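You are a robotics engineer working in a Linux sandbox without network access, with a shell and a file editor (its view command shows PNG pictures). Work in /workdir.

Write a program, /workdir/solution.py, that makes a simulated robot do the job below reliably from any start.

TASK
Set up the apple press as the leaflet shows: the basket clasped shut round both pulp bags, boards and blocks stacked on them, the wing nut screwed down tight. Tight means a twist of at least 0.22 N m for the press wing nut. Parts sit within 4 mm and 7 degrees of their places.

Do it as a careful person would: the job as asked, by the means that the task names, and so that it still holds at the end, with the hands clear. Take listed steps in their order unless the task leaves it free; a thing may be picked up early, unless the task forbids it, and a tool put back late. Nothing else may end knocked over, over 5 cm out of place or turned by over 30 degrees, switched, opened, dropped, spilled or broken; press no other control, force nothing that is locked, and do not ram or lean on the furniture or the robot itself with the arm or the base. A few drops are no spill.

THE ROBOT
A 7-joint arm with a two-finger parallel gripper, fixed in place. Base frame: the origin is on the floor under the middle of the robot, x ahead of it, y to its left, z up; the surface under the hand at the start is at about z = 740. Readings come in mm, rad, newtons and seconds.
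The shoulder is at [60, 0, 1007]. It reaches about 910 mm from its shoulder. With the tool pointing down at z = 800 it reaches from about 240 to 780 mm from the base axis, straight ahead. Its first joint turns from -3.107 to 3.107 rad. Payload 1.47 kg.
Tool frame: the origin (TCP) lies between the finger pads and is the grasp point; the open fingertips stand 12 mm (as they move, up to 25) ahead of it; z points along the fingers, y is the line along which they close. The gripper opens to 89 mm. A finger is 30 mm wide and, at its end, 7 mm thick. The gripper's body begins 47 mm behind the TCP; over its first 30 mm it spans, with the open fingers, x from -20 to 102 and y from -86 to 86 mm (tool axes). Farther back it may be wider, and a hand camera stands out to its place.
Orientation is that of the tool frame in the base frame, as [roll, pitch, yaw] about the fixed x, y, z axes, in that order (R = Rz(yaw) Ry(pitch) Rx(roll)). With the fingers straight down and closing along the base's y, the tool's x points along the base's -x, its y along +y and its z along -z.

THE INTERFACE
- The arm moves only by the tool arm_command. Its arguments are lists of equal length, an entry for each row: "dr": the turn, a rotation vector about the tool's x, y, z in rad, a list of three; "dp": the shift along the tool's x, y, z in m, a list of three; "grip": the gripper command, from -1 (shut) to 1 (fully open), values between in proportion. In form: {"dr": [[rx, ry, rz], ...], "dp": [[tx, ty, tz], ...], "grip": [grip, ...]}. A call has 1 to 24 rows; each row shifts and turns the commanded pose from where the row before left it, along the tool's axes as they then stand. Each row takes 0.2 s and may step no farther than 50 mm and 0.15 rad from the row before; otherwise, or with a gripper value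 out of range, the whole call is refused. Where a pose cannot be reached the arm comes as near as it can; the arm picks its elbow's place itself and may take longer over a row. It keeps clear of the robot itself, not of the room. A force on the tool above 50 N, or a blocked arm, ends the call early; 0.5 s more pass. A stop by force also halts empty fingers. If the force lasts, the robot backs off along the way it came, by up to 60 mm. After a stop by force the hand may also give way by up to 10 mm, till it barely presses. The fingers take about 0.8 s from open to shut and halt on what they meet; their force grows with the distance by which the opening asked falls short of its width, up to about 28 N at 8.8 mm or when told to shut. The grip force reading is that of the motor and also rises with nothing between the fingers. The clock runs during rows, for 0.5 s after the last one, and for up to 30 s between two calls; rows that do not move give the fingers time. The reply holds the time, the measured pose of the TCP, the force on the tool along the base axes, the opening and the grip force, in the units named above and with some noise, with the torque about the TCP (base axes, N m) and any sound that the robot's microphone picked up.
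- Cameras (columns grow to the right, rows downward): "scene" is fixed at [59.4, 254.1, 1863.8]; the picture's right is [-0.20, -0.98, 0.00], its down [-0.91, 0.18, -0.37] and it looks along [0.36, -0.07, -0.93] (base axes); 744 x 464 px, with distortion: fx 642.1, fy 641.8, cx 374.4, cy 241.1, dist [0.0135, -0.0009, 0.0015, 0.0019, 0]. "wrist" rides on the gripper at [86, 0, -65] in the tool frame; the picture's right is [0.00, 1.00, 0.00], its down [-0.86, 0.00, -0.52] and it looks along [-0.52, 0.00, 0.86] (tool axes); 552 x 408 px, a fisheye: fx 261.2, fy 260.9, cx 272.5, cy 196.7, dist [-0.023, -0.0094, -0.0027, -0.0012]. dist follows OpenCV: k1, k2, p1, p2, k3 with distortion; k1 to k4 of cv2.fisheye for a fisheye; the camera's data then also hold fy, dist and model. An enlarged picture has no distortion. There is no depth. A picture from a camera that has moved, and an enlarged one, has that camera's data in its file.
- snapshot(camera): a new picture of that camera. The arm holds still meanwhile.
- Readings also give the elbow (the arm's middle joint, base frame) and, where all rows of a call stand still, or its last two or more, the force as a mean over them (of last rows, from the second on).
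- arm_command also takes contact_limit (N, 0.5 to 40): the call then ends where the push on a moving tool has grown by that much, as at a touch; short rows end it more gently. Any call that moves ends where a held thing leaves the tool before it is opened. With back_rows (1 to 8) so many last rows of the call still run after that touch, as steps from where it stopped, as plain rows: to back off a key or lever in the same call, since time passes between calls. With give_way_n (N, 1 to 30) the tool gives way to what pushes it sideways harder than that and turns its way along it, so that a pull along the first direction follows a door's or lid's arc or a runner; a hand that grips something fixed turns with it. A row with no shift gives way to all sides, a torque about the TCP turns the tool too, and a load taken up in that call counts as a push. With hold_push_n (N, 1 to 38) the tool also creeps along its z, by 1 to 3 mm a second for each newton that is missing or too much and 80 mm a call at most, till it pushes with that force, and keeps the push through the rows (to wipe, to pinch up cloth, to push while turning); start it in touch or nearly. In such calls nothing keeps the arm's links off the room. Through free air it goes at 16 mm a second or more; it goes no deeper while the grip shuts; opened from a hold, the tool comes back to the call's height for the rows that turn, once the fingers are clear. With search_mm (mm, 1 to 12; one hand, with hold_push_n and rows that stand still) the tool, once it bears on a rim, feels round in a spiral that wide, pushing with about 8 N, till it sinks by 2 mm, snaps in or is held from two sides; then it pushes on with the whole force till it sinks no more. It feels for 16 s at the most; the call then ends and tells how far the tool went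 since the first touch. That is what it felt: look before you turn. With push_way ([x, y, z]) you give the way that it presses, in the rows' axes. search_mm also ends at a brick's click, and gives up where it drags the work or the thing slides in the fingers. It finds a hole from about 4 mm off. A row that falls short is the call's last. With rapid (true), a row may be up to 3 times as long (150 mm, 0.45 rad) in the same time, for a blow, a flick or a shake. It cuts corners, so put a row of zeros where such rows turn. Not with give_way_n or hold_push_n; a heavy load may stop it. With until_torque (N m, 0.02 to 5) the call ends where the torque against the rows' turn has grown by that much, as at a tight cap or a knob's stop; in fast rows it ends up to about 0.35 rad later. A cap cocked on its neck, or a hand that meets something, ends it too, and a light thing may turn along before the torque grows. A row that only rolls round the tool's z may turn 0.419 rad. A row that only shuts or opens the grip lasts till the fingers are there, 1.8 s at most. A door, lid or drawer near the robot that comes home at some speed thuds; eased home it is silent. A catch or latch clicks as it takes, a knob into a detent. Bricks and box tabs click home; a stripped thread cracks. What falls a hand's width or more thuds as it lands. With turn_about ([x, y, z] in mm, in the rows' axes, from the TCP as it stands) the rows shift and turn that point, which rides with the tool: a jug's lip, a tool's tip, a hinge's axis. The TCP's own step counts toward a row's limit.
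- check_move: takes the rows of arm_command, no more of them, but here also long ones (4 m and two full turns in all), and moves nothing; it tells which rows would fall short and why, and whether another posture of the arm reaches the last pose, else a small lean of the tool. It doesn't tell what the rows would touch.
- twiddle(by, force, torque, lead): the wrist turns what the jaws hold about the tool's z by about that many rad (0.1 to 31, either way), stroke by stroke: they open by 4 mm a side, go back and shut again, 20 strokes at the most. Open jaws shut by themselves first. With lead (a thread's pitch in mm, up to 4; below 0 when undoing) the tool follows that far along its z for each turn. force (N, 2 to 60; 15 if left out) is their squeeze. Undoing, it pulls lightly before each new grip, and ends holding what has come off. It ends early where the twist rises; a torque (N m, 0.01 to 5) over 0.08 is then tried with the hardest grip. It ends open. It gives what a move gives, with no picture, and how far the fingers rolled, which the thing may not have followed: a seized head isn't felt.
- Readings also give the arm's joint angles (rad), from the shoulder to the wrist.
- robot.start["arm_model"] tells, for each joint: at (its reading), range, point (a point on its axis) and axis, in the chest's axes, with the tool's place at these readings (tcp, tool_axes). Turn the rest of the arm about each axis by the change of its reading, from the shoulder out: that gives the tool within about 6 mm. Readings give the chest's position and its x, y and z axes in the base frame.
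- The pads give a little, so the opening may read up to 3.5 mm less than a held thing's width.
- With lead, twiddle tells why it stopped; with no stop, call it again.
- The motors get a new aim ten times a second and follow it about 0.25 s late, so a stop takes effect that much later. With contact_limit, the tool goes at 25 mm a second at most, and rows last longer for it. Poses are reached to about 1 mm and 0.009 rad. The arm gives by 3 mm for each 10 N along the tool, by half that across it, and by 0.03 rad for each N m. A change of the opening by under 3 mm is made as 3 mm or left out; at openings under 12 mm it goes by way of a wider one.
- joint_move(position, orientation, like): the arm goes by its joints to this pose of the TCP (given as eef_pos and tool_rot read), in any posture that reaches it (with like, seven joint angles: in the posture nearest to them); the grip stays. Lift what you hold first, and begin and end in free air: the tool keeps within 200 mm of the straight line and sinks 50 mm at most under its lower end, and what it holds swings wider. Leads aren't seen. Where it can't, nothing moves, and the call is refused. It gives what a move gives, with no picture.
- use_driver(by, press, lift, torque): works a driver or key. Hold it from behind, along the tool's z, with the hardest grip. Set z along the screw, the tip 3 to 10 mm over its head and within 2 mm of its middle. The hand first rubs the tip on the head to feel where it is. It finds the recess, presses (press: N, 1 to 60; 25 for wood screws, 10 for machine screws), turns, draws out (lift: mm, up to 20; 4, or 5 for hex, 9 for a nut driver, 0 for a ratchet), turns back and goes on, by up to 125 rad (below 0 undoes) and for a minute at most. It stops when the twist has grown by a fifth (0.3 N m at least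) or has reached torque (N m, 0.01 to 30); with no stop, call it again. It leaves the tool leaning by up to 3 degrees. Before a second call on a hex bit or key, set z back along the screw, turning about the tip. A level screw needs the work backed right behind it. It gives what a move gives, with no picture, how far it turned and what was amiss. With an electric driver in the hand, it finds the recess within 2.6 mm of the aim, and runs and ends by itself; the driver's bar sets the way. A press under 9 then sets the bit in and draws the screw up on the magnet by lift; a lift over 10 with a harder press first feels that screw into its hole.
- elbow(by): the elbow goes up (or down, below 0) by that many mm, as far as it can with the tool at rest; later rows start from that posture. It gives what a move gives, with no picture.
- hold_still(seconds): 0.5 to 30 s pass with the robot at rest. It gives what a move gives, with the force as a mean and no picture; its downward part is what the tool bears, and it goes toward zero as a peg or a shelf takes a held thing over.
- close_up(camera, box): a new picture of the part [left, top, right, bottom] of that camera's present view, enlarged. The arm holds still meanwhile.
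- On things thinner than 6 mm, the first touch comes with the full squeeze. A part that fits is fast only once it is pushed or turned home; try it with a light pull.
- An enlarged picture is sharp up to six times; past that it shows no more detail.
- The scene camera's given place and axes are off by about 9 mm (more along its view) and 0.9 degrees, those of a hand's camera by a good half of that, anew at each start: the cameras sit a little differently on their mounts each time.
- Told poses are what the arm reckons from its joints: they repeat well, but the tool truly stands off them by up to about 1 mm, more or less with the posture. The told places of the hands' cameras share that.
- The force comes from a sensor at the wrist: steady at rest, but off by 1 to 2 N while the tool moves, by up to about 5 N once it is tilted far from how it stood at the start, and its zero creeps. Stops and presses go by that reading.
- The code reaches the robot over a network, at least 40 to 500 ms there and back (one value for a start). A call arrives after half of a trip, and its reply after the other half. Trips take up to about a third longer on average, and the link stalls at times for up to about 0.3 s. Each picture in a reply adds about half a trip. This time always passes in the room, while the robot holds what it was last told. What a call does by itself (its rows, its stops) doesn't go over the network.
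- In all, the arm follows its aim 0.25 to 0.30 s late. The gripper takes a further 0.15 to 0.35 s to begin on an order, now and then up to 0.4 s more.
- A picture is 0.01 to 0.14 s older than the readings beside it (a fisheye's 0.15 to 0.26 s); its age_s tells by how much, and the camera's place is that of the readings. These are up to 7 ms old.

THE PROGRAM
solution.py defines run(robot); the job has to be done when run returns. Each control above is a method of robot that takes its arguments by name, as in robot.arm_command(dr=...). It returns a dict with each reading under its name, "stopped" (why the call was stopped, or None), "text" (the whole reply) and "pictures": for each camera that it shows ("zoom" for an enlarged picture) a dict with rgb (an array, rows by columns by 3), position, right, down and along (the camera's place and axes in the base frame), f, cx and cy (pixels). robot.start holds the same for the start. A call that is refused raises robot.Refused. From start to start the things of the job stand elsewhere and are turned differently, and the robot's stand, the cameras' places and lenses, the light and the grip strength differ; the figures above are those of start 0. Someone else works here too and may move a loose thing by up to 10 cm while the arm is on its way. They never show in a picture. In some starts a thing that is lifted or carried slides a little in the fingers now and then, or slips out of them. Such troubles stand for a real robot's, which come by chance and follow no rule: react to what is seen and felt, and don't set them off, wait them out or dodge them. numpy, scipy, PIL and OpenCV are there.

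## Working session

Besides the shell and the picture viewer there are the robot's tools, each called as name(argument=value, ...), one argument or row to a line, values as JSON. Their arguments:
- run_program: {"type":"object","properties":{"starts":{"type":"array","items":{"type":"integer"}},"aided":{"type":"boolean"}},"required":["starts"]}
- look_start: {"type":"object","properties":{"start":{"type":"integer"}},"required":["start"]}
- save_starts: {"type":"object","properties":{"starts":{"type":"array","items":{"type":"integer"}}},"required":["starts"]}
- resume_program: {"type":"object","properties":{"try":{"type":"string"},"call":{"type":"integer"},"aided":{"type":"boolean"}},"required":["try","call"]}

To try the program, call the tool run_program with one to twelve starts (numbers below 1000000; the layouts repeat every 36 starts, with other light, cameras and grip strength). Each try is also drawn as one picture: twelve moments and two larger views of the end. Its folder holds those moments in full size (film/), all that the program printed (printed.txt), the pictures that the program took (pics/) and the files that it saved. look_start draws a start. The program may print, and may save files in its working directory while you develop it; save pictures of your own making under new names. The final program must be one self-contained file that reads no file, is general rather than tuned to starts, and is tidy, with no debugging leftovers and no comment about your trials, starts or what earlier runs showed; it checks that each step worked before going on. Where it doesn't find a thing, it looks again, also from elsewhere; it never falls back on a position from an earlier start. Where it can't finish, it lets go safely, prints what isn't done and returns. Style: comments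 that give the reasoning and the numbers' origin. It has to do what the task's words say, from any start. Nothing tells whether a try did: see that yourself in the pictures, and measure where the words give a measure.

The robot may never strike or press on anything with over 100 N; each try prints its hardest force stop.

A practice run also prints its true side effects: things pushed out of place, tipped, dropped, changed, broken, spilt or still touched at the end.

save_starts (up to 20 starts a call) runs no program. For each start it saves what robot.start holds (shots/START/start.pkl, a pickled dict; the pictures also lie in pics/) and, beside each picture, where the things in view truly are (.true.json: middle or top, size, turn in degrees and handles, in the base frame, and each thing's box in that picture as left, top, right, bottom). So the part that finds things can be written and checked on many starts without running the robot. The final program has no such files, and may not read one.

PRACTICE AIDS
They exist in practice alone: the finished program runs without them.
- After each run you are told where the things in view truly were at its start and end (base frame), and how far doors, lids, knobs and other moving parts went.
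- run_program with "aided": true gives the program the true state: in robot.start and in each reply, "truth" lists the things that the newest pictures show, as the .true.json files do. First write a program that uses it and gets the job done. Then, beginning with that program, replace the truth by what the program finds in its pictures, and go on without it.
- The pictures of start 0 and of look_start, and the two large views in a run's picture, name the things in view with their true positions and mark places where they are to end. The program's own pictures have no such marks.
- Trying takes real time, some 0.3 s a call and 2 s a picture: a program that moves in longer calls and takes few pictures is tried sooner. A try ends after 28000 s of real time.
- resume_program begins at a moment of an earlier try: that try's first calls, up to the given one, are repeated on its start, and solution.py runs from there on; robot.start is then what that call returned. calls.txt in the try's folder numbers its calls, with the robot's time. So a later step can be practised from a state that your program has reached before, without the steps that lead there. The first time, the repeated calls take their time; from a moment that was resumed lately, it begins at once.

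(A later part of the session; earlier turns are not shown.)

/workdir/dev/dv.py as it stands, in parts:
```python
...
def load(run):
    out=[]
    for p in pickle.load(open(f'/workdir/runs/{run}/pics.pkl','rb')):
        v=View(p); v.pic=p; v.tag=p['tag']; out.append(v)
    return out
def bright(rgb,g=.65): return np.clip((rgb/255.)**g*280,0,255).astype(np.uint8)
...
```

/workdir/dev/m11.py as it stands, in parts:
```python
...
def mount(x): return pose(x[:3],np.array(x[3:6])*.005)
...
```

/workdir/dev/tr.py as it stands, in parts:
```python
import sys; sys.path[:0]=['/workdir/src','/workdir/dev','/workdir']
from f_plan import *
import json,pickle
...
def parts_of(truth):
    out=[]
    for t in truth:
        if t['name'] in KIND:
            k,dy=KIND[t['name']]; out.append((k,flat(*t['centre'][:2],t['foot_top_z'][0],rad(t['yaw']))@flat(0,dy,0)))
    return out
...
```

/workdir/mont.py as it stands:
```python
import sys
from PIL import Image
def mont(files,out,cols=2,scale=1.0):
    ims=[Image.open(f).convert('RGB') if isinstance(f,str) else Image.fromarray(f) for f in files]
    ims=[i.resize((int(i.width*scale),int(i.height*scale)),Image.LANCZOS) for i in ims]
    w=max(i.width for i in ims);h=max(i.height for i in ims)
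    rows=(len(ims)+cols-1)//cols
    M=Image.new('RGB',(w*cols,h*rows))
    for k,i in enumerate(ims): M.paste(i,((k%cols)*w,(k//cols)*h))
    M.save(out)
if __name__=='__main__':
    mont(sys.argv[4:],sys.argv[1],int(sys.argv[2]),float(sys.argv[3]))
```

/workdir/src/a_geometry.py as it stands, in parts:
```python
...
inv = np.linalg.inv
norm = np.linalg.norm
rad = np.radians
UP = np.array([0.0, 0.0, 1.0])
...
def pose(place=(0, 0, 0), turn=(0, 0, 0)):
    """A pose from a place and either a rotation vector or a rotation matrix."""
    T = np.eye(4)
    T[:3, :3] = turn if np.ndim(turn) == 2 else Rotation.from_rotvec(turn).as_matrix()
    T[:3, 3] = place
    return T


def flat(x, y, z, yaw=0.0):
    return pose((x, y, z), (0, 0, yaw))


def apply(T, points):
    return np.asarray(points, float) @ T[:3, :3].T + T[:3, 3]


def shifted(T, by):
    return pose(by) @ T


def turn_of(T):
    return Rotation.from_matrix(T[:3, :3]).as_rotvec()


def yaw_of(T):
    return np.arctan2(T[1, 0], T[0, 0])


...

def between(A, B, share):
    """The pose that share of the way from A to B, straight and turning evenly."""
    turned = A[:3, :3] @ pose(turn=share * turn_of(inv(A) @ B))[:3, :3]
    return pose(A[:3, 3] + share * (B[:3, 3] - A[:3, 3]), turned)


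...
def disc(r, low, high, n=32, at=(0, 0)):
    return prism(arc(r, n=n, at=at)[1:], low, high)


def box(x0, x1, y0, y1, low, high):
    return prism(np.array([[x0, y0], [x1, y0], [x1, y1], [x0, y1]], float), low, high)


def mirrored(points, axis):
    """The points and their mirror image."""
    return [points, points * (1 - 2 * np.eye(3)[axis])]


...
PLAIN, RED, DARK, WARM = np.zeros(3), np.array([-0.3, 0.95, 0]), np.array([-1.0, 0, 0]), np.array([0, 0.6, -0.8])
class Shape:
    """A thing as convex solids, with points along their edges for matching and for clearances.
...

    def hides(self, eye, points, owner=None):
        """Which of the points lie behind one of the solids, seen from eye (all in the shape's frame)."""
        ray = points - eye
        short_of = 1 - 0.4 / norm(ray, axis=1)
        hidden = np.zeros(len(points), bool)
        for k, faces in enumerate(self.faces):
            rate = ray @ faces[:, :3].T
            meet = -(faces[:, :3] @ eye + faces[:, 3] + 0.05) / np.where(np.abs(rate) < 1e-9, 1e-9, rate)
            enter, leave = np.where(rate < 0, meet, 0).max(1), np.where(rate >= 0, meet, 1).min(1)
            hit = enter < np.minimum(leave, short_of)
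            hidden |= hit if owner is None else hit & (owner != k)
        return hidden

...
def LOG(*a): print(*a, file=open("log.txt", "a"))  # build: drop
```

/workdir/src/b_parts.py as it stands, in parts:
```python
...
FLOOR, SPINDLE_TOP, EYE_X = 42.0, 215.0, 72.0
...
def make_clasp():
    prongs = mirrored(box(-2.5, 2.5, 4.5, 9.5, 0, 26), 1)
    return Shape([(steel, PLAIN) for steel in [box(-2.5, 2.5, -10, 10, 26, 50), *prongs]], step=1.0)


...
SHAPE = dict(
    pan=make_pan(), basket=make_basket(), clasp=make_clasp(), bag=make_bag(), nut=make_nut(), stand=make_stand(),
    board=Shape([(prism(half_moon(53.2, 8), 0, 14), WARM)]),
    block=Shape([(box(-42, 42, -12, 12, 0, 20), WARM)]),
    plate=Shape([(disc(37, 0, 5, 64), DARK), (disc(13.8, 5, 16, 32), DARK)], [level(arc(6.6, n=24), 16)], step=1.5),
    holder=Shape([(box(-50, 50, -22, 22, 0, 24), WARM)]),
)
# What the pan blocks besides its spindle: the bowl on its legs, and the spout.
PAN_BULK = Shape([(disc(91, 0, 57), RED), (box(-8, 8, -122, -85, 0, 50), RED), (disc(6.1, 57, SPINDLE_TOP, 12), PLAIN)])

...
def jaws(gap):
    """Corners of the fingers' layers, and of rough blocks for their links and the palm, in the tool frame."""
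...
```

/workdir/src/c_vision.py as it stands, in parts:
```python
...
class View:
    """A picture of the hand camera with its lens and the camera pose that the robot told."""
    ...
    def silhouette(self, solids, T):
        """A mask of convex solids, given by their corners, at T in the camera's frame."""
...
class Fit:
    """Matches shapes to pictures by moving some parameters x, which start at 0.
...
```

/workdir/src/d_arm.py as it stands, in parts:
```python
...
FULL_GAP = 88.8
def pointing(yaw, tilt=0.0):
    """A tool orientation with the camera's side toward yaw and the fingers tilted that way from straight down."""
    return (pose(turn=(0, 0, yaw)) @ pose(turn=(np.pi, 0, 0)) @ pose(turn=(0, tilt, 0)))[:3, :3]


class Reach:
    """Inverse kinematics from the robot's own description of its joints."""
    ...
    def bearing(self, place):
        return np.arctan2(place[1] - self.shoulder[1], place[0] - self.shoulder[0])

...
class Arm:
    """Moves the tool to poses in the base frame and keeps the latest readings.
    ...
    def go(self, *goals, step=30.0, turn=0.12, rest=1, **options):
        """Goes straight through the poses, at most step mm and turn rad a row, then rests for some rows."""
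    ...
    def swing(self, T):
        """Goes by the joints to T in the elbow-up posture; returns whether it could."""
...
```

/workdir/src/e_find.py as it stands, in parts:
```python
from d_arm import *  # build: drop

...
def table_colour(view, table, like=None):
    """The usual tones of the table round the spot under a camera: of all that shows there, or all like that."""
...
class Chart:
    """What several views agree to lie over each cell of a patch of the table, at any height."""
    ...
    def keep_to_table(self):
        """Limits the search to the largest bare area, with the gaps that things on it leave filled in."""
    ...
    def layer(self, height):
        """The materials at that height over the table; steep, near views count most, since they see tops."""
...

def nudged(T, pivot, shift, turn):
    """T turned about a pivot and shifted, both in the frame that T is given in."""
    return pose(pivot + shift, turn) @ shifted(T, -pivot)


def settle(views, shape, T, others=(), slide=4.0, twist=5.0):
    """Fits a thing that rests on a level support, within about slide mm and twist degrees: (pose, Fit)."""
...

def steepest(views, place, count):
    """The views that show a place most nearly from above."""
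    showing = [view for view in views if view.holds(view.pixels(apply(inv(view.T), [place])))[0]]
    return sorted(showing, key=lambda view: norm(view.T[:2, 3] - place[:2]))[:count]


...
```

View /workdir/tmp/a.png

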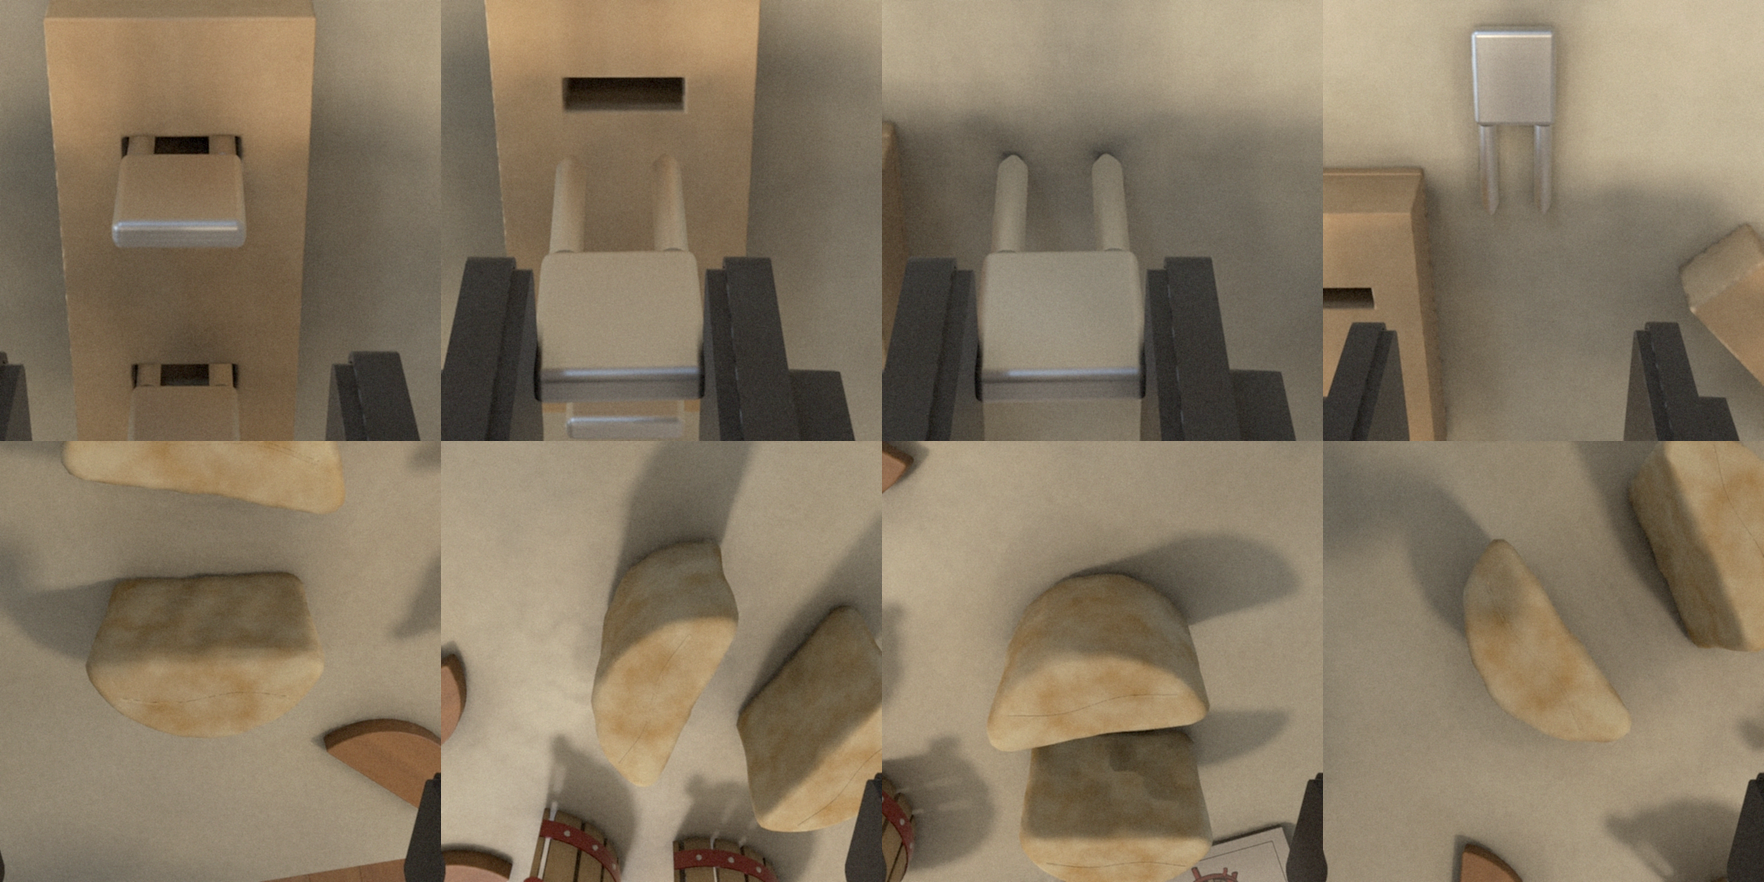

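```bash
cd /workdir
cat dev/m11.py | head -50; cd dev; python - <<'E'
from dv import *
V=load('008_start1')
for v in V: print(v.tag, v.told[:3,3].round(), v.told[:3,2].round(2), round(v.f), v.pic['gap'])
E
```

```text
from dv import *
par0=pickle.load(open('../tmp/par.pkl','rb'))
CAM=pose((86.3,0,-65),np.array([[0,1,0],[-0.8558,0,-0.5172],[-0.5172,0,0.8558]]).T/np.array([1,1,1]))
CAM[:3,:3]=Rotation.from_matrix(CAM[:3,:3]).as_matrix()
def mount(x): return pose(x[:3],np.array(x[3:6])*.005)
def tip(gap): return np.sqrt(55**2-(gap/2-9)**2)-29.9
def slab(w,r,z0,z1,y0,y1,r0=0):
    xz=np.r_[arc(r,0,90,3,(w-r,z1-r)),arc(r,90,180,3,(r-w,z1-r)),[[-w,z0],[w,z0]]]
    return prism(xz,y0,y1)[:,[0,2,1]]
def build(n,p,e):
    g=lambda k:p['sf_'+k]
    S=[slab(g('pw'),g('pr'),g('p0'),g('p1'),g('y0'),g('y1')),slab(g('w'),g('r'),g('z0'),g('z1'),g('y1'),g('y2')),box(-g('rw'),g('rw'),g('y2'),g('y3'),-45,g('rz'))]
    m=np.array([1,e,1])
    return Shape([(s*m,DARK) for s in S],fillers=[box(-16,16,4,30,-70,-33)*m],step=1.2)
par={'sf_'+k:v for k,v in dict(pw=15,pr=3,p0=-37,p1=-1,y0=0,y1=2,w=16,r=4,z0=-38,z1=0,y2=7,y3=13,rw=10,rz=-14).items()}
terms=[]; S=(1,3,5,8,11,13,16,18); free=list(par)
for s in S:
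    ks=[f'c{s}_{i}' for i in range(6)]; par.update({k:par0[k] for k in ks})
    for v in load(f'008_start{s}'):
        if v.tag=='f':
            gap=v.pic['gap']
            for e in(1,-1): terms.append((v,'f',lambda p,ks=ks,gap=gap,e=e:inv(CAM@mount([p[k] for k in ks]))@pose((0,e*gap/2,tip(gap))),e))
def show(fn,idx):
    ims=[]
    for i in idx:
        im=None
        for v,_,pf,e in terms[2*i:2*i+2]: im=draw(v,build('f',par,e),pf(par),img=im,up=2)
        ims.append(im[150:750])
    mont(ims,fn,2,.8)
# per start refit with fingers only
F={e:build('f',par,e) for e in(1,-1)}
for j,s in enumerate(S):
    ks=[f'c{s}_{i}' for i in range(6)]; x0=np.array([par[k] for k in ks])
    f=Fit([(v,F[e],lambda x,pf=pf:pf({**par,**dict(zip(ks,x0+x))}),()) for v,_,pf,e in terms[6*j:6*j+6]],[1,1,1,.3,.3,.3],3)
    print(s,x0,f.x,round(f.support,2),[t[0].pic['gap'] for t in terms[6*j:6*j+6:2]])
    par.update(zip(ks,x0+f.x))
par=shapefit(terms,build,par,free+[f'c{s}_{i}' for s in S for i in range(3)],widths=(1,.7,.5,.4,.3)); pr(par,'sf')
for s in S: print(s,np.array([par[f'c{s}_{i}']-par0[f'c{s}_{i}'] for i in range(3)]))
show('../tmp/a.png',[0,1,2,4])
s [ 536. -222. 1209.] [-0.  0. -1.] 261 88.7
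s [ 577.   91. 1209.] [-0. -0. -1.] 261 88.7
s [ 432.  371. 1209.] [-0. -0. -1.] 261 88.7
s [ 197.  507. 1209.] [-0. -0. -1.] 261 88.7
pan [ 418.  440. 1115.] [-0.2  0.5 -0.9] 482 88.7
pan [ 468.  546. 1116.] [-0.5 -0.2 -0.9] 432 88.7
pan [ 365.  604. 1115.] [ 0.1 -0.5 -0.9] 435 88.7
pan [ 301.  505. 1116.] [ 0.5  0.1 -0.9] 485 88.7
f [ 301.  505. 1116.] [ 0.5  0.1 -0.9] 344 88.7
f [ 301.  505. 1116.] [ 0.5  0.1 -0.9] 344 44.4
f [ 301.  505. 1116.] [ 0.5  0.1 -0.9] 344 15.7
pan [ 395.  502. 1130.] [-0.1  0.  -1. ] 524 88.4
pan [ 365.  522. 1130.] [ 0. -0. -1.] 524 88.4
```

```bash
cd /workdir; python - <<'E'
import re
p='src/b_parts.py'; s=open(p).read()
s=s.replace('''    prongs = mirrored(box(-2.5, 2.5, 4.5, 9.5, 0, 26), 1)
    return Shape([(steel, PLAIN) for steel in [box(-2.5, 2.5, -10, 10, 26, 50), *prongs]], step=1.0)
''','''    prongs = mirrored(np.r_[disc(2.4, 3.5, 26, 12, (0, 6.1)), disc(0.4, 0, 0.1, 12, (0, 6.1))], 1)
    return Shape([(steel, PLAIN) for steel in [box(-2.4, 2.4, -10, 10, 26, 50), *prongs]], step=1.0)
''')
s=s.replace('''# What the pan blocks besides its spindle: the bowl on its legs, and the spout.
PAN_BULK = Shape([(disc(91, 0, 57), RED), (box(-8, 8, -122, -85, 0, 50), RED), (disc(6.1, 57, SPINDLE_TOP, 12), PLAIN)])''',
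'''# What the pan blocks: the bowl on its legs, the spindle, and the spout, which may be on either side.
PAN_BULK = Shape([(disc(91, 0, 57), RED), (box(-8, 8, -122, 122, 0, 50), RED), (disc(6.1, 57, SPINDLE_TOP, 12), PLAIN)])''')
open(p,'w').write(s)
p='src/a_geometry.py'; s=open(p).read()
s=s.replace('''def between(A, B, share):''','''def nudged(T, pivot, shift, turn):
    """T turned about a pivot and shifted, both in the frame that T is given in."""
    return pose(pivot + shift, turn) @ shifted(T, -pivot)


def between(A, B, share):''')
s=s.replace('''    def hides(self, eye''','''    @functools.cached_property
    def skin(self):
        """Points all over the solids' faces, about 8 mm apart."""
        points = []
        for corners in self.solids:
            for a, b, c in corners[ConvexHull(corners).simplices]:
                n = int(max(norm(b - a), norm(c - a), norm(c - b)) / 8) + 1
                i, j = np.tril_indices(n + 1)
                points.append(a + np.outer(i - j, b - a) / n + np.outer(j, c - a) / n)
        points = np.concatenate(points)
        return points[np.unique(np.round(points / (7, 7, 4)), axis=0, return_index=True)[1]]

    def hides(self, eye''')
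open(p,'w').write(s)
p='src/e_find.py'; s=open(p).read()
a=s.index('def nudged('); b=s.index('def steepest(')
s=s[:a]+s[b:]
s=s.replace('from d_arm import *','from e_eyes import *')
open('src/f_find.py','w').write(s)
E
git init -q . 2>/dev/null; rm src/e_find.py; mv src/f_plan.py src/g_plan.py; sed -i 's/from f_plan import/from g_plan import/' dev/tr.py
cat > src/e_eyes.py <<'E'
from d_arm import *  # build: drop


# ---------------------------------------------------------------- the hand camera

def term(view, shape, place, screens=()):
    """A Fit term from poses in the base frame: place(x) for the shape, (shape, pose) pairs for the screens."""
    back = inv(view.T)
    return view, shape, lambda x: back @ place(x), [(other, back @ U) for other, U in screens]


def settle(views, shape, T, others=(), slide=4.0, twist=5.0, rise=0.01):
    """Fits a thing that rests on a level support, within about slide mm, twist degrees and rise mm: (pose, Fit)."""
    pivot = apply(T, shape.middle)

    def moved(x):
        return nudged(T, pivot, x[:3], (0, 0, rad(x[3])))

    fit = Fit([term(view, shape, moved, others) for view in views], [slide, slide, rise, twist],
              2.5 * max(slide, rad(twist) * shape.radius / 2))
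    return moved(fit.x), fit


class Eyes:
    """Takes pictures with the hand camera and learns how it truly sits on its mount."""

    def __init__(self, robot, arm):
        self.robot, self.arm = robot, arm
        self.mount = inv(arm.T) @ View(robot.start["pictures"]["wrist"]).told
        self.nudge = np.eye(4)
        self.first = self._view(robot.start["pictures"]["wrist"])
        self.fingers = []

    def _view(self, picture):
        view = View(picture)
        view.tool, view.gap = view.told @ inv(self.mount), self.arm.gap
        KEEP(picture, view.gap)  # build: drop
        return self.frame(view)

    def frame(self, view):
        """Gives a view its true camera pose, as far as known, and a mask of what the hand covers."""
        fingers, palm = jaws(view.gap)
        view.T = view.told @ self.nudge
        view.covered = cv2.dilate(view.silhouette(fingers + palm, inv(self.mount @ self.nudge)), np.ones((7, 7)))
        return view

    def look(self):
        return self._view(self.robot.snapshot(camera="wrist")["pictures"]["wrist"])

    def zoom(self, points):
        """An enlarged picture of points in the base frame, with a border of 12 fisheye pixels."""
        size = np.array(self.first.rgb.shape[1::-1])
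        pixels = self.first.pixels(apply(inv(self.arm.T @ self.mount @ self.nudge), points)).clip(0, size)
        # Enlarging is sharp up to six times, that is down to a box of 92 pixels.
        half = np.clip(np.ptp(pixels, axis=0).max() / 2 + 12, 46, 180)
        middle = ((pixels.min(0) + pixels.max(0)) / 2).clip(half, size - half)
        return self._view(self.robot.close_up(camera="wrist", box=np.r_[middle - half, middle + half].astype(int).tolist())
                          ["pictures"]["zoom"])

    def facing(self, target, yaw, tilt, distance):
        """The tool pose that has the target in the middle of the picture, that far from the camera."""
        R = pointing(yaw, tilt)
        return pose(target - R @ apply(self.mount, (0, 0, distance)), R)

    def _finger_terms(self, nudge):
        return [(view, shape, lambda x: inv(self.mount @ nudge(x)), ()) for view, shape in self.fingers]

    def calibrate_on_fingers(self):
        """Finds the camera's place on the hand from the fingers at three openings."""
        for gap in (16, 44, FULL_GAP):
            fingers, palm = jaws(self.arm.jaws(gap))
            view = self.zoom(apply(self.arm.T, np.concatenate(fingers)))
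            view.covered[:] = 0
            self.fingers.append((view, Shape([(layer, DARK) for layer in fingers], fillers=palm, step=1.5)))
        # The mount is off by about 5 mm and half a degree, at times by twice that.
        fits = [Fit(self._finger_terms(lambda x, z=z: pose(x[:3] + (0, 0, z), x[3:])), [4, 4, 4, 0.006, 0.006, 0.006], 12)
                for z in (-7, 0, 7)]
        z, fit = max(zip((-7, 0, 7), fits), key=lambda entry: entry[1].support)
        self.nudge = pose(fit.x[:3] + (0, 0, z), fit.x[3:])
        LOG("fingers", self.nudge[:3, 3], turn_of(self.nudge) * 200, [round(f.support, 2) for f in fits])  # build: drop
        self.frame(self.first)

    def calibrate_on_pan(self, views, T):
        """Finds the camera's turn from views of the pan from several sides; returns the pan's pose and the Fit."""
        for share in (1.0, 0.3):
            nudge, start = self.nudge, T

            def turned(x):
                # Turning about the fingertips leaves what they have shown untouched.
                return nudge @ nudged(np.eye(4), apply(inv(self.mount @ nudge), 20 * UP), x[:3], x[3:6])

            def moved(x):
                return shifted(start, x[6:9]) @ flat(0, 0, 0, x[9])

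            terms = [(view, SHAPE["pan"], lambda x, view=view: inv(view.told @ turned(x)) @ moved(x), ()) for view in views]
            spread = share * np.array([0.6, 0.6, 1.5, 0.01, 0.01, 0.01, 3, 3, 2, 0.04])
            fit = Fit(terms + self._finger_terms(turned), spread, 10 * share)
            self.nudge, T = turned(fit.x), moved(fit.x)
        LOG("pan", self.nudge[:3, 3], turn_of(self.nudge) * 200, T[:3, 3], f"{np.degrees(yaw_of(T)):.1f} {fit.support:.2f}")  # build: drop
        return T, fit
E
cat >> src/a_geometry.py <<'E'
def KEEP(p, gap): import pickle; pickle.dump({**p, 'gap': gap}, open("pics.pks", "ab"))  # build: drop
E
cat > solution.py <<'E'
import sys; sys.path.insert(0,'/workdir/dev')
from tr import *
from e_eyes import *
def run(robot):
    a=Arm(robot); parts=parts_of(robot.start['truth']); e=Eyes(robot,a); tr=list(robot.start['truth'])
    e.calibrate_on_fingers()
    for k,b in enumerate(rad(np.linspace(-42,94,9))):
        T=pose(np.r_[a.reach.shoulder[:2]+470*np.array([np.cos(b),np.sin(b)]),1100],pointing(b,(.5,.95)[k%2]))
        if k==0: assert a.swing(T)
        else: a.go(T,step=45,turn=.14)
        r=robot.snapshot(camera='wrist'); e._view(r['pictures']['wrist'])
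        tr+=[t for t in r['truth'] if not any(u['name']==t['name'] and u['centre']==t['centre'] for u in tr)]
    pickle.dump(tr,open('truth.pkl','wb'))
    pan=[T for k,T in parts_of(tr) if k=='pan'][0]; b=a.reach.bearing(pan[:3,3])
    for k,(dy,tilt) in enumerate([(-2.3,0),(-.8,.1),(.8,.1),(2.3,0)]):
        T=e.facing(apply(pan,(0,0,70)),b+dy,tilt,360)
        if not a.swing(T): print('no',k,T[:3,3])
        e.zoom(apply(pan,SHAPE['pan'].corners))
E
```

```text
(no output)
```

run_program(
  starts=[1,5,8,18,7,21],
  aided=true,
)

```text
start 1: the program ran to its end; ended at 40 s after 30 calls; force stops 0; side effects: none; picture: runs/013_start1/film.png
truly, at the start (base frame, mm): press pan middle [389.0, 531.0, 847.0], turned -45.0 degrees; basket half middle [189.0, 625.0, 787.0], turned -29.0 degrees; steel clasp middle [615.0, 281.0, 769.0], turned -27.0 degrees; apple pulp bag middle [173.0, 824.0, 784.0], turned 51.0 degrees; half-moon board middle [257.0, 368.0, 747.0], turned -38.0 degrees; basket half middle [248.0, 716.0, 787.0], turned -40.0 degrees; steel clasp middle [660.0, 258.0, 769.0], turned -27.0 degrees; apple pulp bag middle [31.0, 661.0, 784.0], turned 58.0 degrees; half-moon board middle [85.0, 540.0, 747.0], turned 154.0 degrees; press block middle [591.0, 168.0, 750.0], turned -126.0 degrees; press block middle [546.0, 327.0, 750.0], turned -117.0 degrees; press block middle [339.0, 391.0, 750.0], turned -45.0 degrees; press block middle [731.0, 154.0, 750.0], turned 122.0 degrees; thrust plate middle [538.0, 441.0, 748.0], turned 121.0 degrees; press wing nut middle [412.0, 245.0, 752.0], turned 99.0 degrees
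truly, at the end (base frame, mm): press pan middle [389.0, 531.0, 847.0], turned -45.0 degrees; basket half middle [189.0, 625.0, 787.0], turned -29.0 degrees; steel clasp middle [615.0, 281.0, 769.0], turned -27.0 degrees; apple pulp bag middle [173.0, 824.0, 784.0], turned 51.0 degrees; half-moon board middle [257.0, 368.0, 747.0], turned -38.0 degrees; basket half middle [248.0, 716.0, 787.0], turned -40.0 degrees; steel clasp middle [660.0, 258.0, 769.0], turned -27.0 degrees; apple pulp bag middle [31.0, 661.0, 784.0], turned 58.0 degrees; half-moon board middle [85.0, 540.0, 747.0], turned 154.0 degrees; press block middle [591.0, 168.0, 750.0], turned -126.0 degrees; press block middle [546.0, 327.0, 750.0], turned -117.0 degrees; press block middle [339.0, 391.0, 750.0], turned -45.0 degrees; press block middle [731.0, 154.0, 750.0], turned 122.0 degrees; thrust plate middle [538.0, 441.0, 748.0], turned 121.0 degrees; press wing nut middle [412.0, 245.0, 752.0], turned 99.0 degrees
no 1 [ 469.7  553.  1061.7]
no 2 [ 377.6  611.2 1061.7]

start 5: the program ran to its end; ended at 36 s after 32 calls; force stops 0; side effects: none; picture: runs/013_start5/film.png
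truly, at the start (base frame, mm): press pan middle [410.0, 428.0, 847.0], turned -135.0 degrees; basket half middle [180.0, 512.0, 787.0], turned -39.0 degrees; steel clasp middle [682.0, 255.0, 769.0], turned -62.0 degrees; half-moon board middle [161.0, 399.0, 747.0], turned -29.0 degrees; basket half middle [271.0, 652.0, 787.0], turned 117.0 degrees; steel clasp middle [706.0, 211.0, 769.0], turned -62.0 degrees; half-moon board middle [-18.0, 581.0, 747.0], turned 75.0 degrees; press block middle [413.0, 237.0, 750.0], turned -136.0 degrees; press block middle [498.0, 158.0, 750.0], turned -22.0 degrees; press block middle [622.0, 106.0, 750.0], turned 124.0 degrees; press block middle [836.0, 125.0, 750.0], turned -179.0 degrees; thrust plate middle [530.0, 294.0, 748.0], turned -102.0 degrees; press wing nut middle [273.0, 264.0, 752.0], turned 156.0 degrees
truly, at the end (base frame, mm): press pan middle [410.0, 428.0, 847.0], turned -135.0 degrees; basket half middle [180.0, 512.0, 787.0], turned -39.0 degrees; steel clasp middle [682.0, 255.0, 769.0], turned -62.0 degrees; apple pulp bag middle [83.0, 823.0, 784.0], turned 25.0 degrees; half-moon board middle [161.0, 399.0, 747.0], turned -29.0 degrees; basket half middle [271.0, 652.0, 787.0], turned 117.0 degrees; steel clasp middle [706.0, 211.0, 769.0], turned -62.0 degrees; apple pulp bag middle [107.0, 672.0, 784.0], turned -126.0 degrees; half-moon board middle [-18.0, 581.0, 747.0], turned 75.0 degrees; press block middle [413.0, 237.0, 750.0], turned -136.0 degrees; press block middle [498.0, 158.0, 750.0], turned -22.0 degrees; press block middle [622.0, 106.0, 750.0], turned 124.0 degrees; press block middle [836.0, 125.0, 750.0], turned -179.0 degrees; thrust plate middle [530.0, 294.0, 748.0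], turned -102.0 degrees; press wing nut middle [273.0, 264.0, 752.0], turned 156.0 degrees; leaflet middle [387.0, 800.0, 873.0], turned -46.0 degrees

start 8: the program ran to its end; ended at 46 s after 32 calls; force stops 0; side effects: none; picture: runs/013_start8/film.png
truly, at the start (base frame, mm): press pan middle [551.0, 100.0, 847.0], turned -90.0 degrees; basket half middle [318.0, 104.0, 787.0], turned 160.0 degrees; steel clasp middle [570.0, -312.0, 769.0], turned -83.0 degrees; apple pulp bag middle [425.0, 658.0, 784.0], turned 10.0 degrees; half-moon board middle [413.0, 256.0, 747.0], turned -155.0 degrees; basket half middle [629.0, 345.0, 787.0], turned -95.0 degrees; steel clasp middle [576.0, -361.0, 769.0], turned -83.0 degrees; apple pulp bag middle [562.0, 589.0, 784.0], turned -21.0 degrees; half-moon board middle [402.0, 488.0, 747.0], turned 166.0 degrees; press block middle [508.0, -43.0, 750.0], turned -26.0 degrees; press block middle [495.0, -285.0, 750.0], turned 58.0 degrees; press block middle [609.0, -108.0, 750.0], turned -32.0 degrees; press block middle [470.0, -138.0, 750.0], turned 68.0 degrees; thrust plate middle [381.0, -74.0, 748.0], turned -69.0 degrees; press wing nut middle [416.0, -359.0, 752.0], turned 92.0 degrees
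truly, at the end (base frame, mm): press pan middle [551.0, 100.0, 847.0], turned -90.0 degrees; basket half middle [318.0, 104.0, 787.0], turned 160.0 degrees; steel clasp middle [570.0, -312.0, 769.0], turned -83.0 degrees; apple pulp bag middle [425.0, 658.0, 784.0], turned 10.0 degrees; half-moon board middle [413.0, 256.0, 747.0], turned -155.0 degrees; basket half middle [629.0, 345.0, 787.0], turned -95.0 degrees; steel clasp middle [576.0, -361.0, 769.0], turned -83.0 degrees; apple pulp bag middle [562.0, 589.0, 784.0], turned -21.0 degrees; half-moon board middle [402.0, 488.0, 747.0], turned 166.0 degrees; press block middle [508.0, -43.0, 750.0], turned -26.0 degrees; press block middle [495.0, -285.0, 750.0], turned 58.0 degrees; press block middle [609.0, -108.0, 750.0], turned -32.0 degrees; press block middle [470.0, -138.0, 750.0], turned 68.0 degrees; thrust plate middle [381.0, -74.0, 748.0], turned -69.0 degrees; press wing nut middle [416.0, -359.0, 752.0], turned 92.0 degrees; leaflet middle [797.0, 365.0, 873.0], turned -89.0 degrees

start 18: the program ran to its end; ended at 40 s after 32 calls; force stops 0; side effects: none; picture: runs/013_start18/film.png
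truly, at the start (base frame, mm): press pan middle [533.0, 140.0, 847.0], turned 167.0 degrees; basket half middle [465.0, 414.0, 787.0], turned -78.0 degrees; steel clasp middle [617.0, -164.0, 769.0], turned -112.0 degrees; apple pulp bag middle [613.0, 571.0, 784.0], turned -85.0 degrees; half-moon board middle [331.0, 307.0, 747.0], turned 61.0 degrees; basket half middle [595.0, 383.0, 787.0], turned -84.0 degrees; steel clasp middle [598.0, -211.0, 769.0], turned -112.0 degrees; apple pulp bag middle [512.0, 568.0, 784.0], turned -43.0 degrees; half-moon board middle [386.0, 587.0, 747.0], turned -65.0 degrees; press block middle [317.0, 26.0, 750.0], turned 104.0 degrees; press block middle [360.0, -91.0, 750.0], turned -131.0 degrees; press block middle [579.0, -60.0, 750.0], turned -147.0 degrees; press block middle [548.0, -348.0, 750.0], turned 81.0 degrees; thrust plate middle [472.0, -47.0, 748.0], turned 20.0 degrees; press wing nut middle [439.0, -184.0, 752.0], turned -13.0 degrees; clasp holder middle [608.0, -186.0, 752.0], turned -112.0 degrees
truly, at the end (base frame, mm): press pan middle [533.0, 140.0, 847.0], turned 167.0 degrees; basket half middle [465.0, 414.0, 787.0], turned -78.0 degrees; steel clasp middle [617.0, -164.0, 769.0], turned -112.0 degrees; apple pulp bag middle [613.0, 571.0, 784.0], turned -85.0 degrees; half-moon board middle [331.0, 307.0, 747.0], turned 61.0 degrees; basket half middle [595.0, 383.0, 787.0], turned -84.0 degrees; apple pulp bag middle [512.0, 568.0, 784.0], turned -43.0 degrees; half-moon board middle [386.0, 587.0, 747.0], turned -65.0 degrees; press block middle [317.0, 26.0, 750.0], turned 104.0 degrees; press block middle [360.0, -91.0, 750.0], turned -131.0 degrees; press block middle [579.0, -60.0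, 750.0], turned -147.0 degrees; press block middle [548.0, -348.0, 750.0], turned 81.0 degrees; thrust plate middle [472.0, -47.0, 748.0], turned 20.0 degrees; press wing nut middle [439.0, -184.0, 752.0], turned -13.0 degrees; leaflet middle [780.0, 367.0, 873.0], turned -93.0 degrees

start 7: the program ran to its end; ended at 47 s after 32 calls; force stops 0; side effects: none; picture: runs/013_start7/film.png
truly, at the start (base frame, mm): press pan middle [551.0, -50.0, 847.0], turned -90.0 degrees; basket half middle [407.0, 104.0, 787.0], turned 7.0 degrees; steel clasp middle [545.0, -467.0, 769.0], turned -56.0 degrees; apple pulp bag middle [619.0, 352.0, 784.0], turned -135.0 degrees; half-moon board middle [375.0, 250.0, 747.0], turned -69.0 degrees; basket half middle [605.0, 192.0, 787.0], turned 84.0 degrees; steel clasp middle [573.0, -508.0, 769.0], turned -56.0 degrees; apple pulp bag middle [509.0, 350.0, 784.0], turned -98.0 degrees; half-moon board middle [334.0, 394.0, 747.0], turned -113.0 degrees; press block middle [302.0, -1.0, 750.0], turned 51.0 degrees; press block middle [542.0, -247.0, 750.0], turned 77.0 degrees; press block middle [374.0, -57.0, 750.0], turned -91.0 degrees; press block middle [591.0, -357.0, 750.0], turned 55.0 degrees; thrust plate middle [364.0, -212.0, 748.0], turned 37.0 degrees; press wing nut middle [368.0, -387.0, 752.0], turned 35.0 degrees
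truly, at the end (base frame, mm): press pan middle [551.0, -50.0, 847.0], turned -90.0 degrees; basket half middle [407.0, 104.0, 787.0], turned 7.0 degrees; steel clasp middle [545.0, -467.0, 769.0], turned -56.0 degrees; apple pulp bag middle [619.0, 352.0, 784.0], turned -135.0 degrees; half-moon board middle [375.0, 250.0, 747.0], turned -69.0 degrees; basket half middle [605.0, 192.0, 787.0], turned 84.0 degrees; steel clasp middle [573.0, -508.0, 769.0], turned -56.0 degrees; apple pulp bag middle [509.0, 350.0, 784.0], turned -98.0 degrees; half-moon board middle [334.0, 394.0, 747.0], turned -113.0 degrees; press block middle [302.0, -1.0, 750.0], turned 51.0 degrees; press block middle [542.0, -247.0, 750.0], turned 77.0 degrees; press block middle [374.0, -57.0, 750.0], turned -91.0 degrees; press block middle [591.0, -357.0, 750.0], turned 55.0 degrees; thrust plate middle [364.0, -212.0, 748.0], turned 37.0 degrees; press wing nut middle [368.0, -387.0, 752.0], turned 35.0 degrees; leaflet middle [793.0, 182.0, 873.0], turned -90.0 degrees

start 21: the program ran to its end; ended at 41 s after 32 calls; force stops 0; side effects: none; picture: runs/013_start21/film.png
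truly, at the start (base frame, mm): press pan middle [460.0, 390.0, 847.0], turned -45.0 degrees; basket half middle [373.0, 198.0, 787.0], turned -86.0 degrees; steel clasp middle [769.0, 163.0, 769.0], turned -51.0 degrees; apple pulp bag middle [230.0, 701.0, 784.0], turned -29.0 degrees; half-moon board middle [239.0, 344.0, 747.0], turned -125.0 degrees; basket half middle [355.0, 598.0, 787.0], turned 146.0 degrees; steel clasp middle [801.0, 124.0, 769.0], turned -51.0 degrees; apple pulp bag middle [87.0, 509.0, 784.0], turned -3.0 degrees; half-moon board middle [-10.0, 671.0, 747.0], turned -143.0 degrees; press block middle [274.0, 462.0, 750.0], turned -12.0 degrees; press block middle [613.0, 264.0, 750.0], turned 45.0 degrees; press block middle [578.0, 313.0, 750.0], turned -118.0 degrees; press block middle [671.0, 229.0, 750.0], turned -177.0 degrees; thrust plate middle [537.0, 115.0, 748.0], turned 145.0 degrees; press wing nut middle [625.0, -1.0, 752.0], turned 5.0 degrees; leaflet middle [480.0, 711.0, 873.0], turned -45.0 degrees
truly, at the end (base frame, mm): press pan middle [460.0, 390.0, 847.0], turned -45.0 degrees; basket half middle [373.0, 198.0, 787.0], turned -86.0 degrees; steel clasp middle [769.0, 163.0, 769.0], turned -51.0 degrees; apple pulp bag middle [230.0, 701.0, 784.0], turned -29.0 degrees; half-moon board middle [239.0, 344.0, 747.0], turned -125.0 degrees; basket half middle [355.0, 598.0, 787.0], turned 146.0 degrees; steel clasp middle [801.0, 124.0, 769.0], turned -51.0 degrees; apple pulp bag middle [87.0, 509.0, 784.0], turned -3.0 degrees; half-moon board middle [-10.0, 671.0, 747.0], turned -143.0 degrees; press block middle [274.0, 462.0, 750.0], turned -12.0 degrees; press block middle [613.0, 264.0, 750.0],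 turned 45.0 degrees; press block middle [578.0, 313.0, 750.0], turned -118.0 degrees; press block middle [671.0, 229.0, 750.0], turned -177.0 degrees; thrust plate middle [537.0, 115.0, 748.0], turned 145.0 degrees; press wing nut middle [625.0, -1.0, 752.0], turned 5.0 degrees; leaflet middle [480.0, 711.0, 873.0], turned -45.0 degrees
```

```bash
cd /workdir/dev; export OMP_NUM_THREADS=1 OPENBLAS_NUM_THREADS=1; for s in 1 5 8 18 7 21; do grep fingers ../runs/013_start$s/log.txt; done; sed -i 's/^from c_vision import \*/from f_find import */' dv.py; cat >> dv.py <<'E'
import a_geometry,e_eyes,f_find
e_eyes.KEEP=lambda *a:None
def stream(run):
    out=[]
    with open(f'/workdir/runs/{run}/pics.pks','rb') as f:
        while True:
            try: out.append(pickle.load(f))
            except EOFError: return out
class Fake:
    """replays pictures in order"""
    def __init__(s,run):
        s.pics=stream(run); s.k=1; st=int(run.split('start')[1]); s.start=pickle.load(open(f'/workdir/shots/{st%36}/start.pkl','rb')); s.start['pictures']['wrist']=s.pics[0]
        s.reach=Reach(s.start); s.T=pose(s.start['eef_pos'],Rotation.from_euler('xyz',s.start['tool_rot']).as_matrix()); s.gap=88.7
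    def jaws(s,g): s.gap=s.pics[s.k]['gap']; return s.gap
    def snapshot(s,**k): s.gap=s.pics[s.k]['gap']; s.k+=1; p=s.pics[s.k-1]; return {'pictures':{'wrist':p,'zoom':p}}
    close_up=snapshot
def eyes_of(run):
    f=Fake(run); e=Eyes(f,f); e.calibrate_on_fingers(); return e
def quiet(keep=None):
    for m in sys.modules.values():
        if getattr(m,'__file__',None) and '/workdir/src' in m.__file__: m.LOG=keep or (lambda *a:None)
E
cat > q1.py <<'E'
from dv import *
quiet()
ims=[];ch=[]
for s in (5,8):
    e=eyes_of(f'013_start{s}'); V=[e.look() for _ in range(9)]
    if s==5: mont([bright(v.rgb,.8) for v in V],'../tmp/a.png',3,.8)
E
python q1.py
```

```text
fingers [-1.2  3.4  5. ] [ 1.2  1.2 -2.2] [np.float64(0.71), np.float64(0.71), np.float64(0.71)]
fingers [ 2.6  0.5 -3.7] [ 0.9  0.2 -0.4] [np.float64(0.7), np.float64(0.7), np.float64(0.49)]
fingers [-5.8  4.3 -3.7] [ 0.5 -0.6 -0.8] [np.float64(0.73), np.float64(0.64), np.float64(0.61)]
fingers [1.1 5.1 9.1] [1.2 1.5 0.1] [np.float64(0.45), np.float64(0.7), np.float64(0.7)]
fingers [4.6 0.9 0.8] [-0.1 -0.9 -0.2] [np.float64(0.72), np.float64(0.72), np.float64(0.72)]
fingers [-1.8  3.9 16.8] [-0.2 -0.9 -1.4] [np.float64(0.43), np.float64(0.47), np.float64(0.71)]
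```

View /workdir/tmp/a.png

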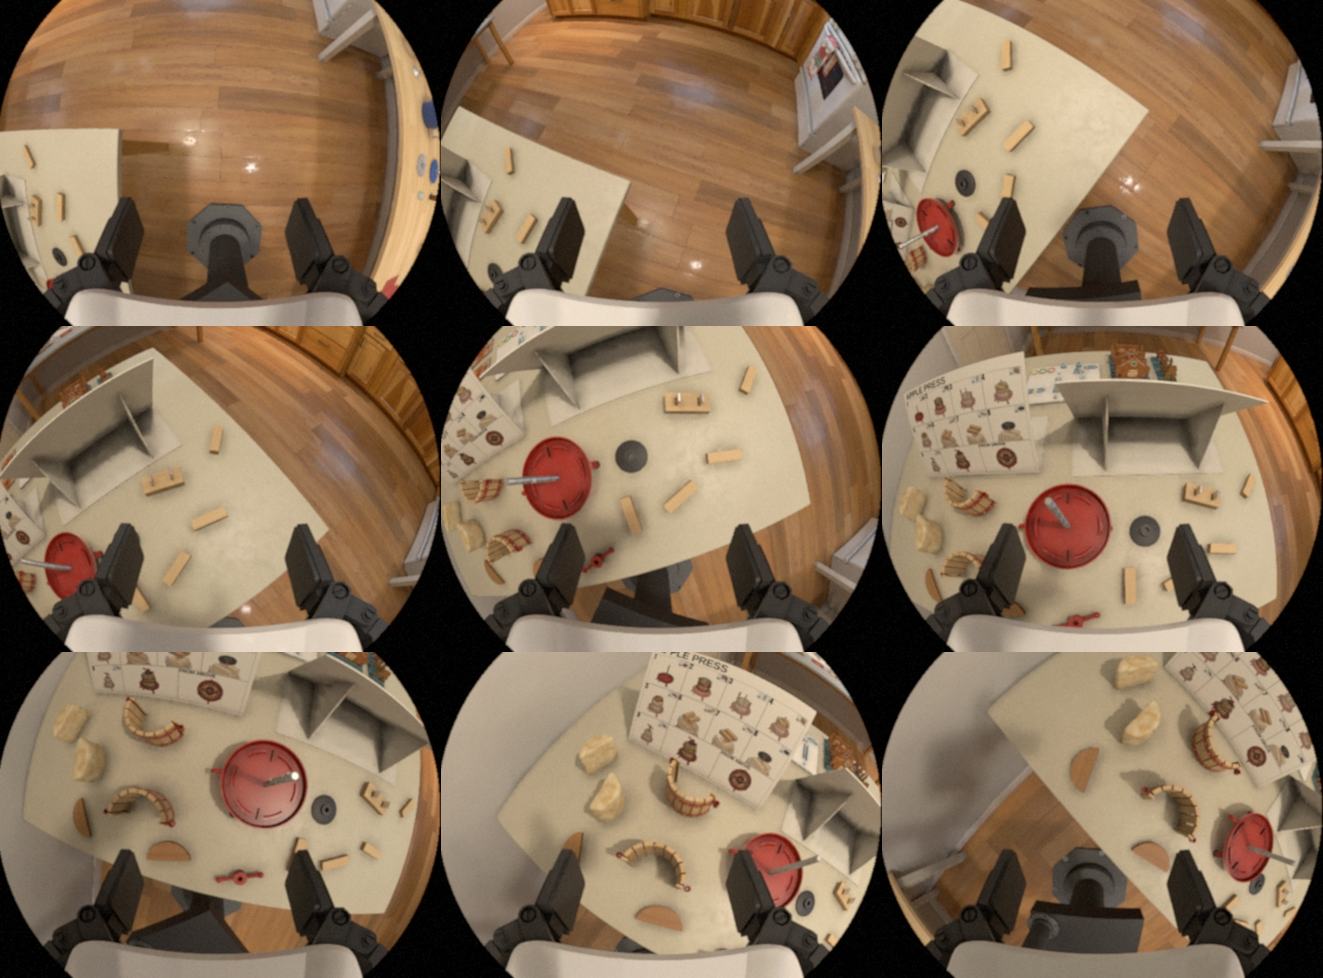

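```bash
cd /workdir/dev; export OMP_NUM_THREADS=1 OPENBLAS_NUM_THREADS=1; python - <<'E'
p='../src/e_eyes.py'; s=open(p).read()
a=s.index('        # The mount is off by'); b=s.index('        self.frame(self.first)')
s=s[:a]+'''        # The mount is off by about 5 mm and half a degree; along the view it may be several times that.
        starts = [pose((0, 0, z)) for z in (-21, -14, -7, 0, 7, 14, 21)]
        fits = [Fit(self._finger_terms(lambda x: start @ pose(x[:3], x[3:])), [4, 4, 4, 0.006, 0.006, 0.006], 12)
                for start in starts]
        start, fit = max(zip(starts, fits), key=lambda entry: entry[1].support)
        self.nudge = start @ pose(fit.x[:3], fit.x[3:])
        LOG("fingers", self.nudge[:3, 3], turn_of(self.nudge) * 200, f"{fit.support:.2f}")  # build: drop
'''+s[b:]
open(p,'w').write(s)
E
cat > q1.py <<'E'
from dv import *
quiet()
ch=[]
for s in (1,5,8,18,7,21):
    t0=time.time(); e=eyes_of(f'013_start{s}'); V=[e.look() for _ in range(9)]; t1=time.time()
    c=Chart(V,740,table_colour(e.first,740),(-250,-750),(1050,1050)); c.keep_to_table()
    L=c.layer(20); ch.append(np.clip((L[...,[1,0,2]]*255+L[...,[4]]*50)*(.4+.6*c.region[...,None]),0,255).astype(np.uint8)[::-1,::-1]); print(s,t1-t0,time.time()-t1)
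    pickle.dump((e.nudge,),open(f'../tmp/n{s}.pkl','wb'))
mont(ch,'../tmp/a.png',3,.75)
E
python q1.py
```

```text
1 1.1116418838500977 1.0126993656158447
5 1.0404441356658936 0.938981294631958
8 1.0678398609161377 0.9177589416503906
18 1.1165573596954346 0.9718441963195801
7 1.1516594886779785 0.9410133361816406
21 1.1352298259735107 1.0648767948150635
```

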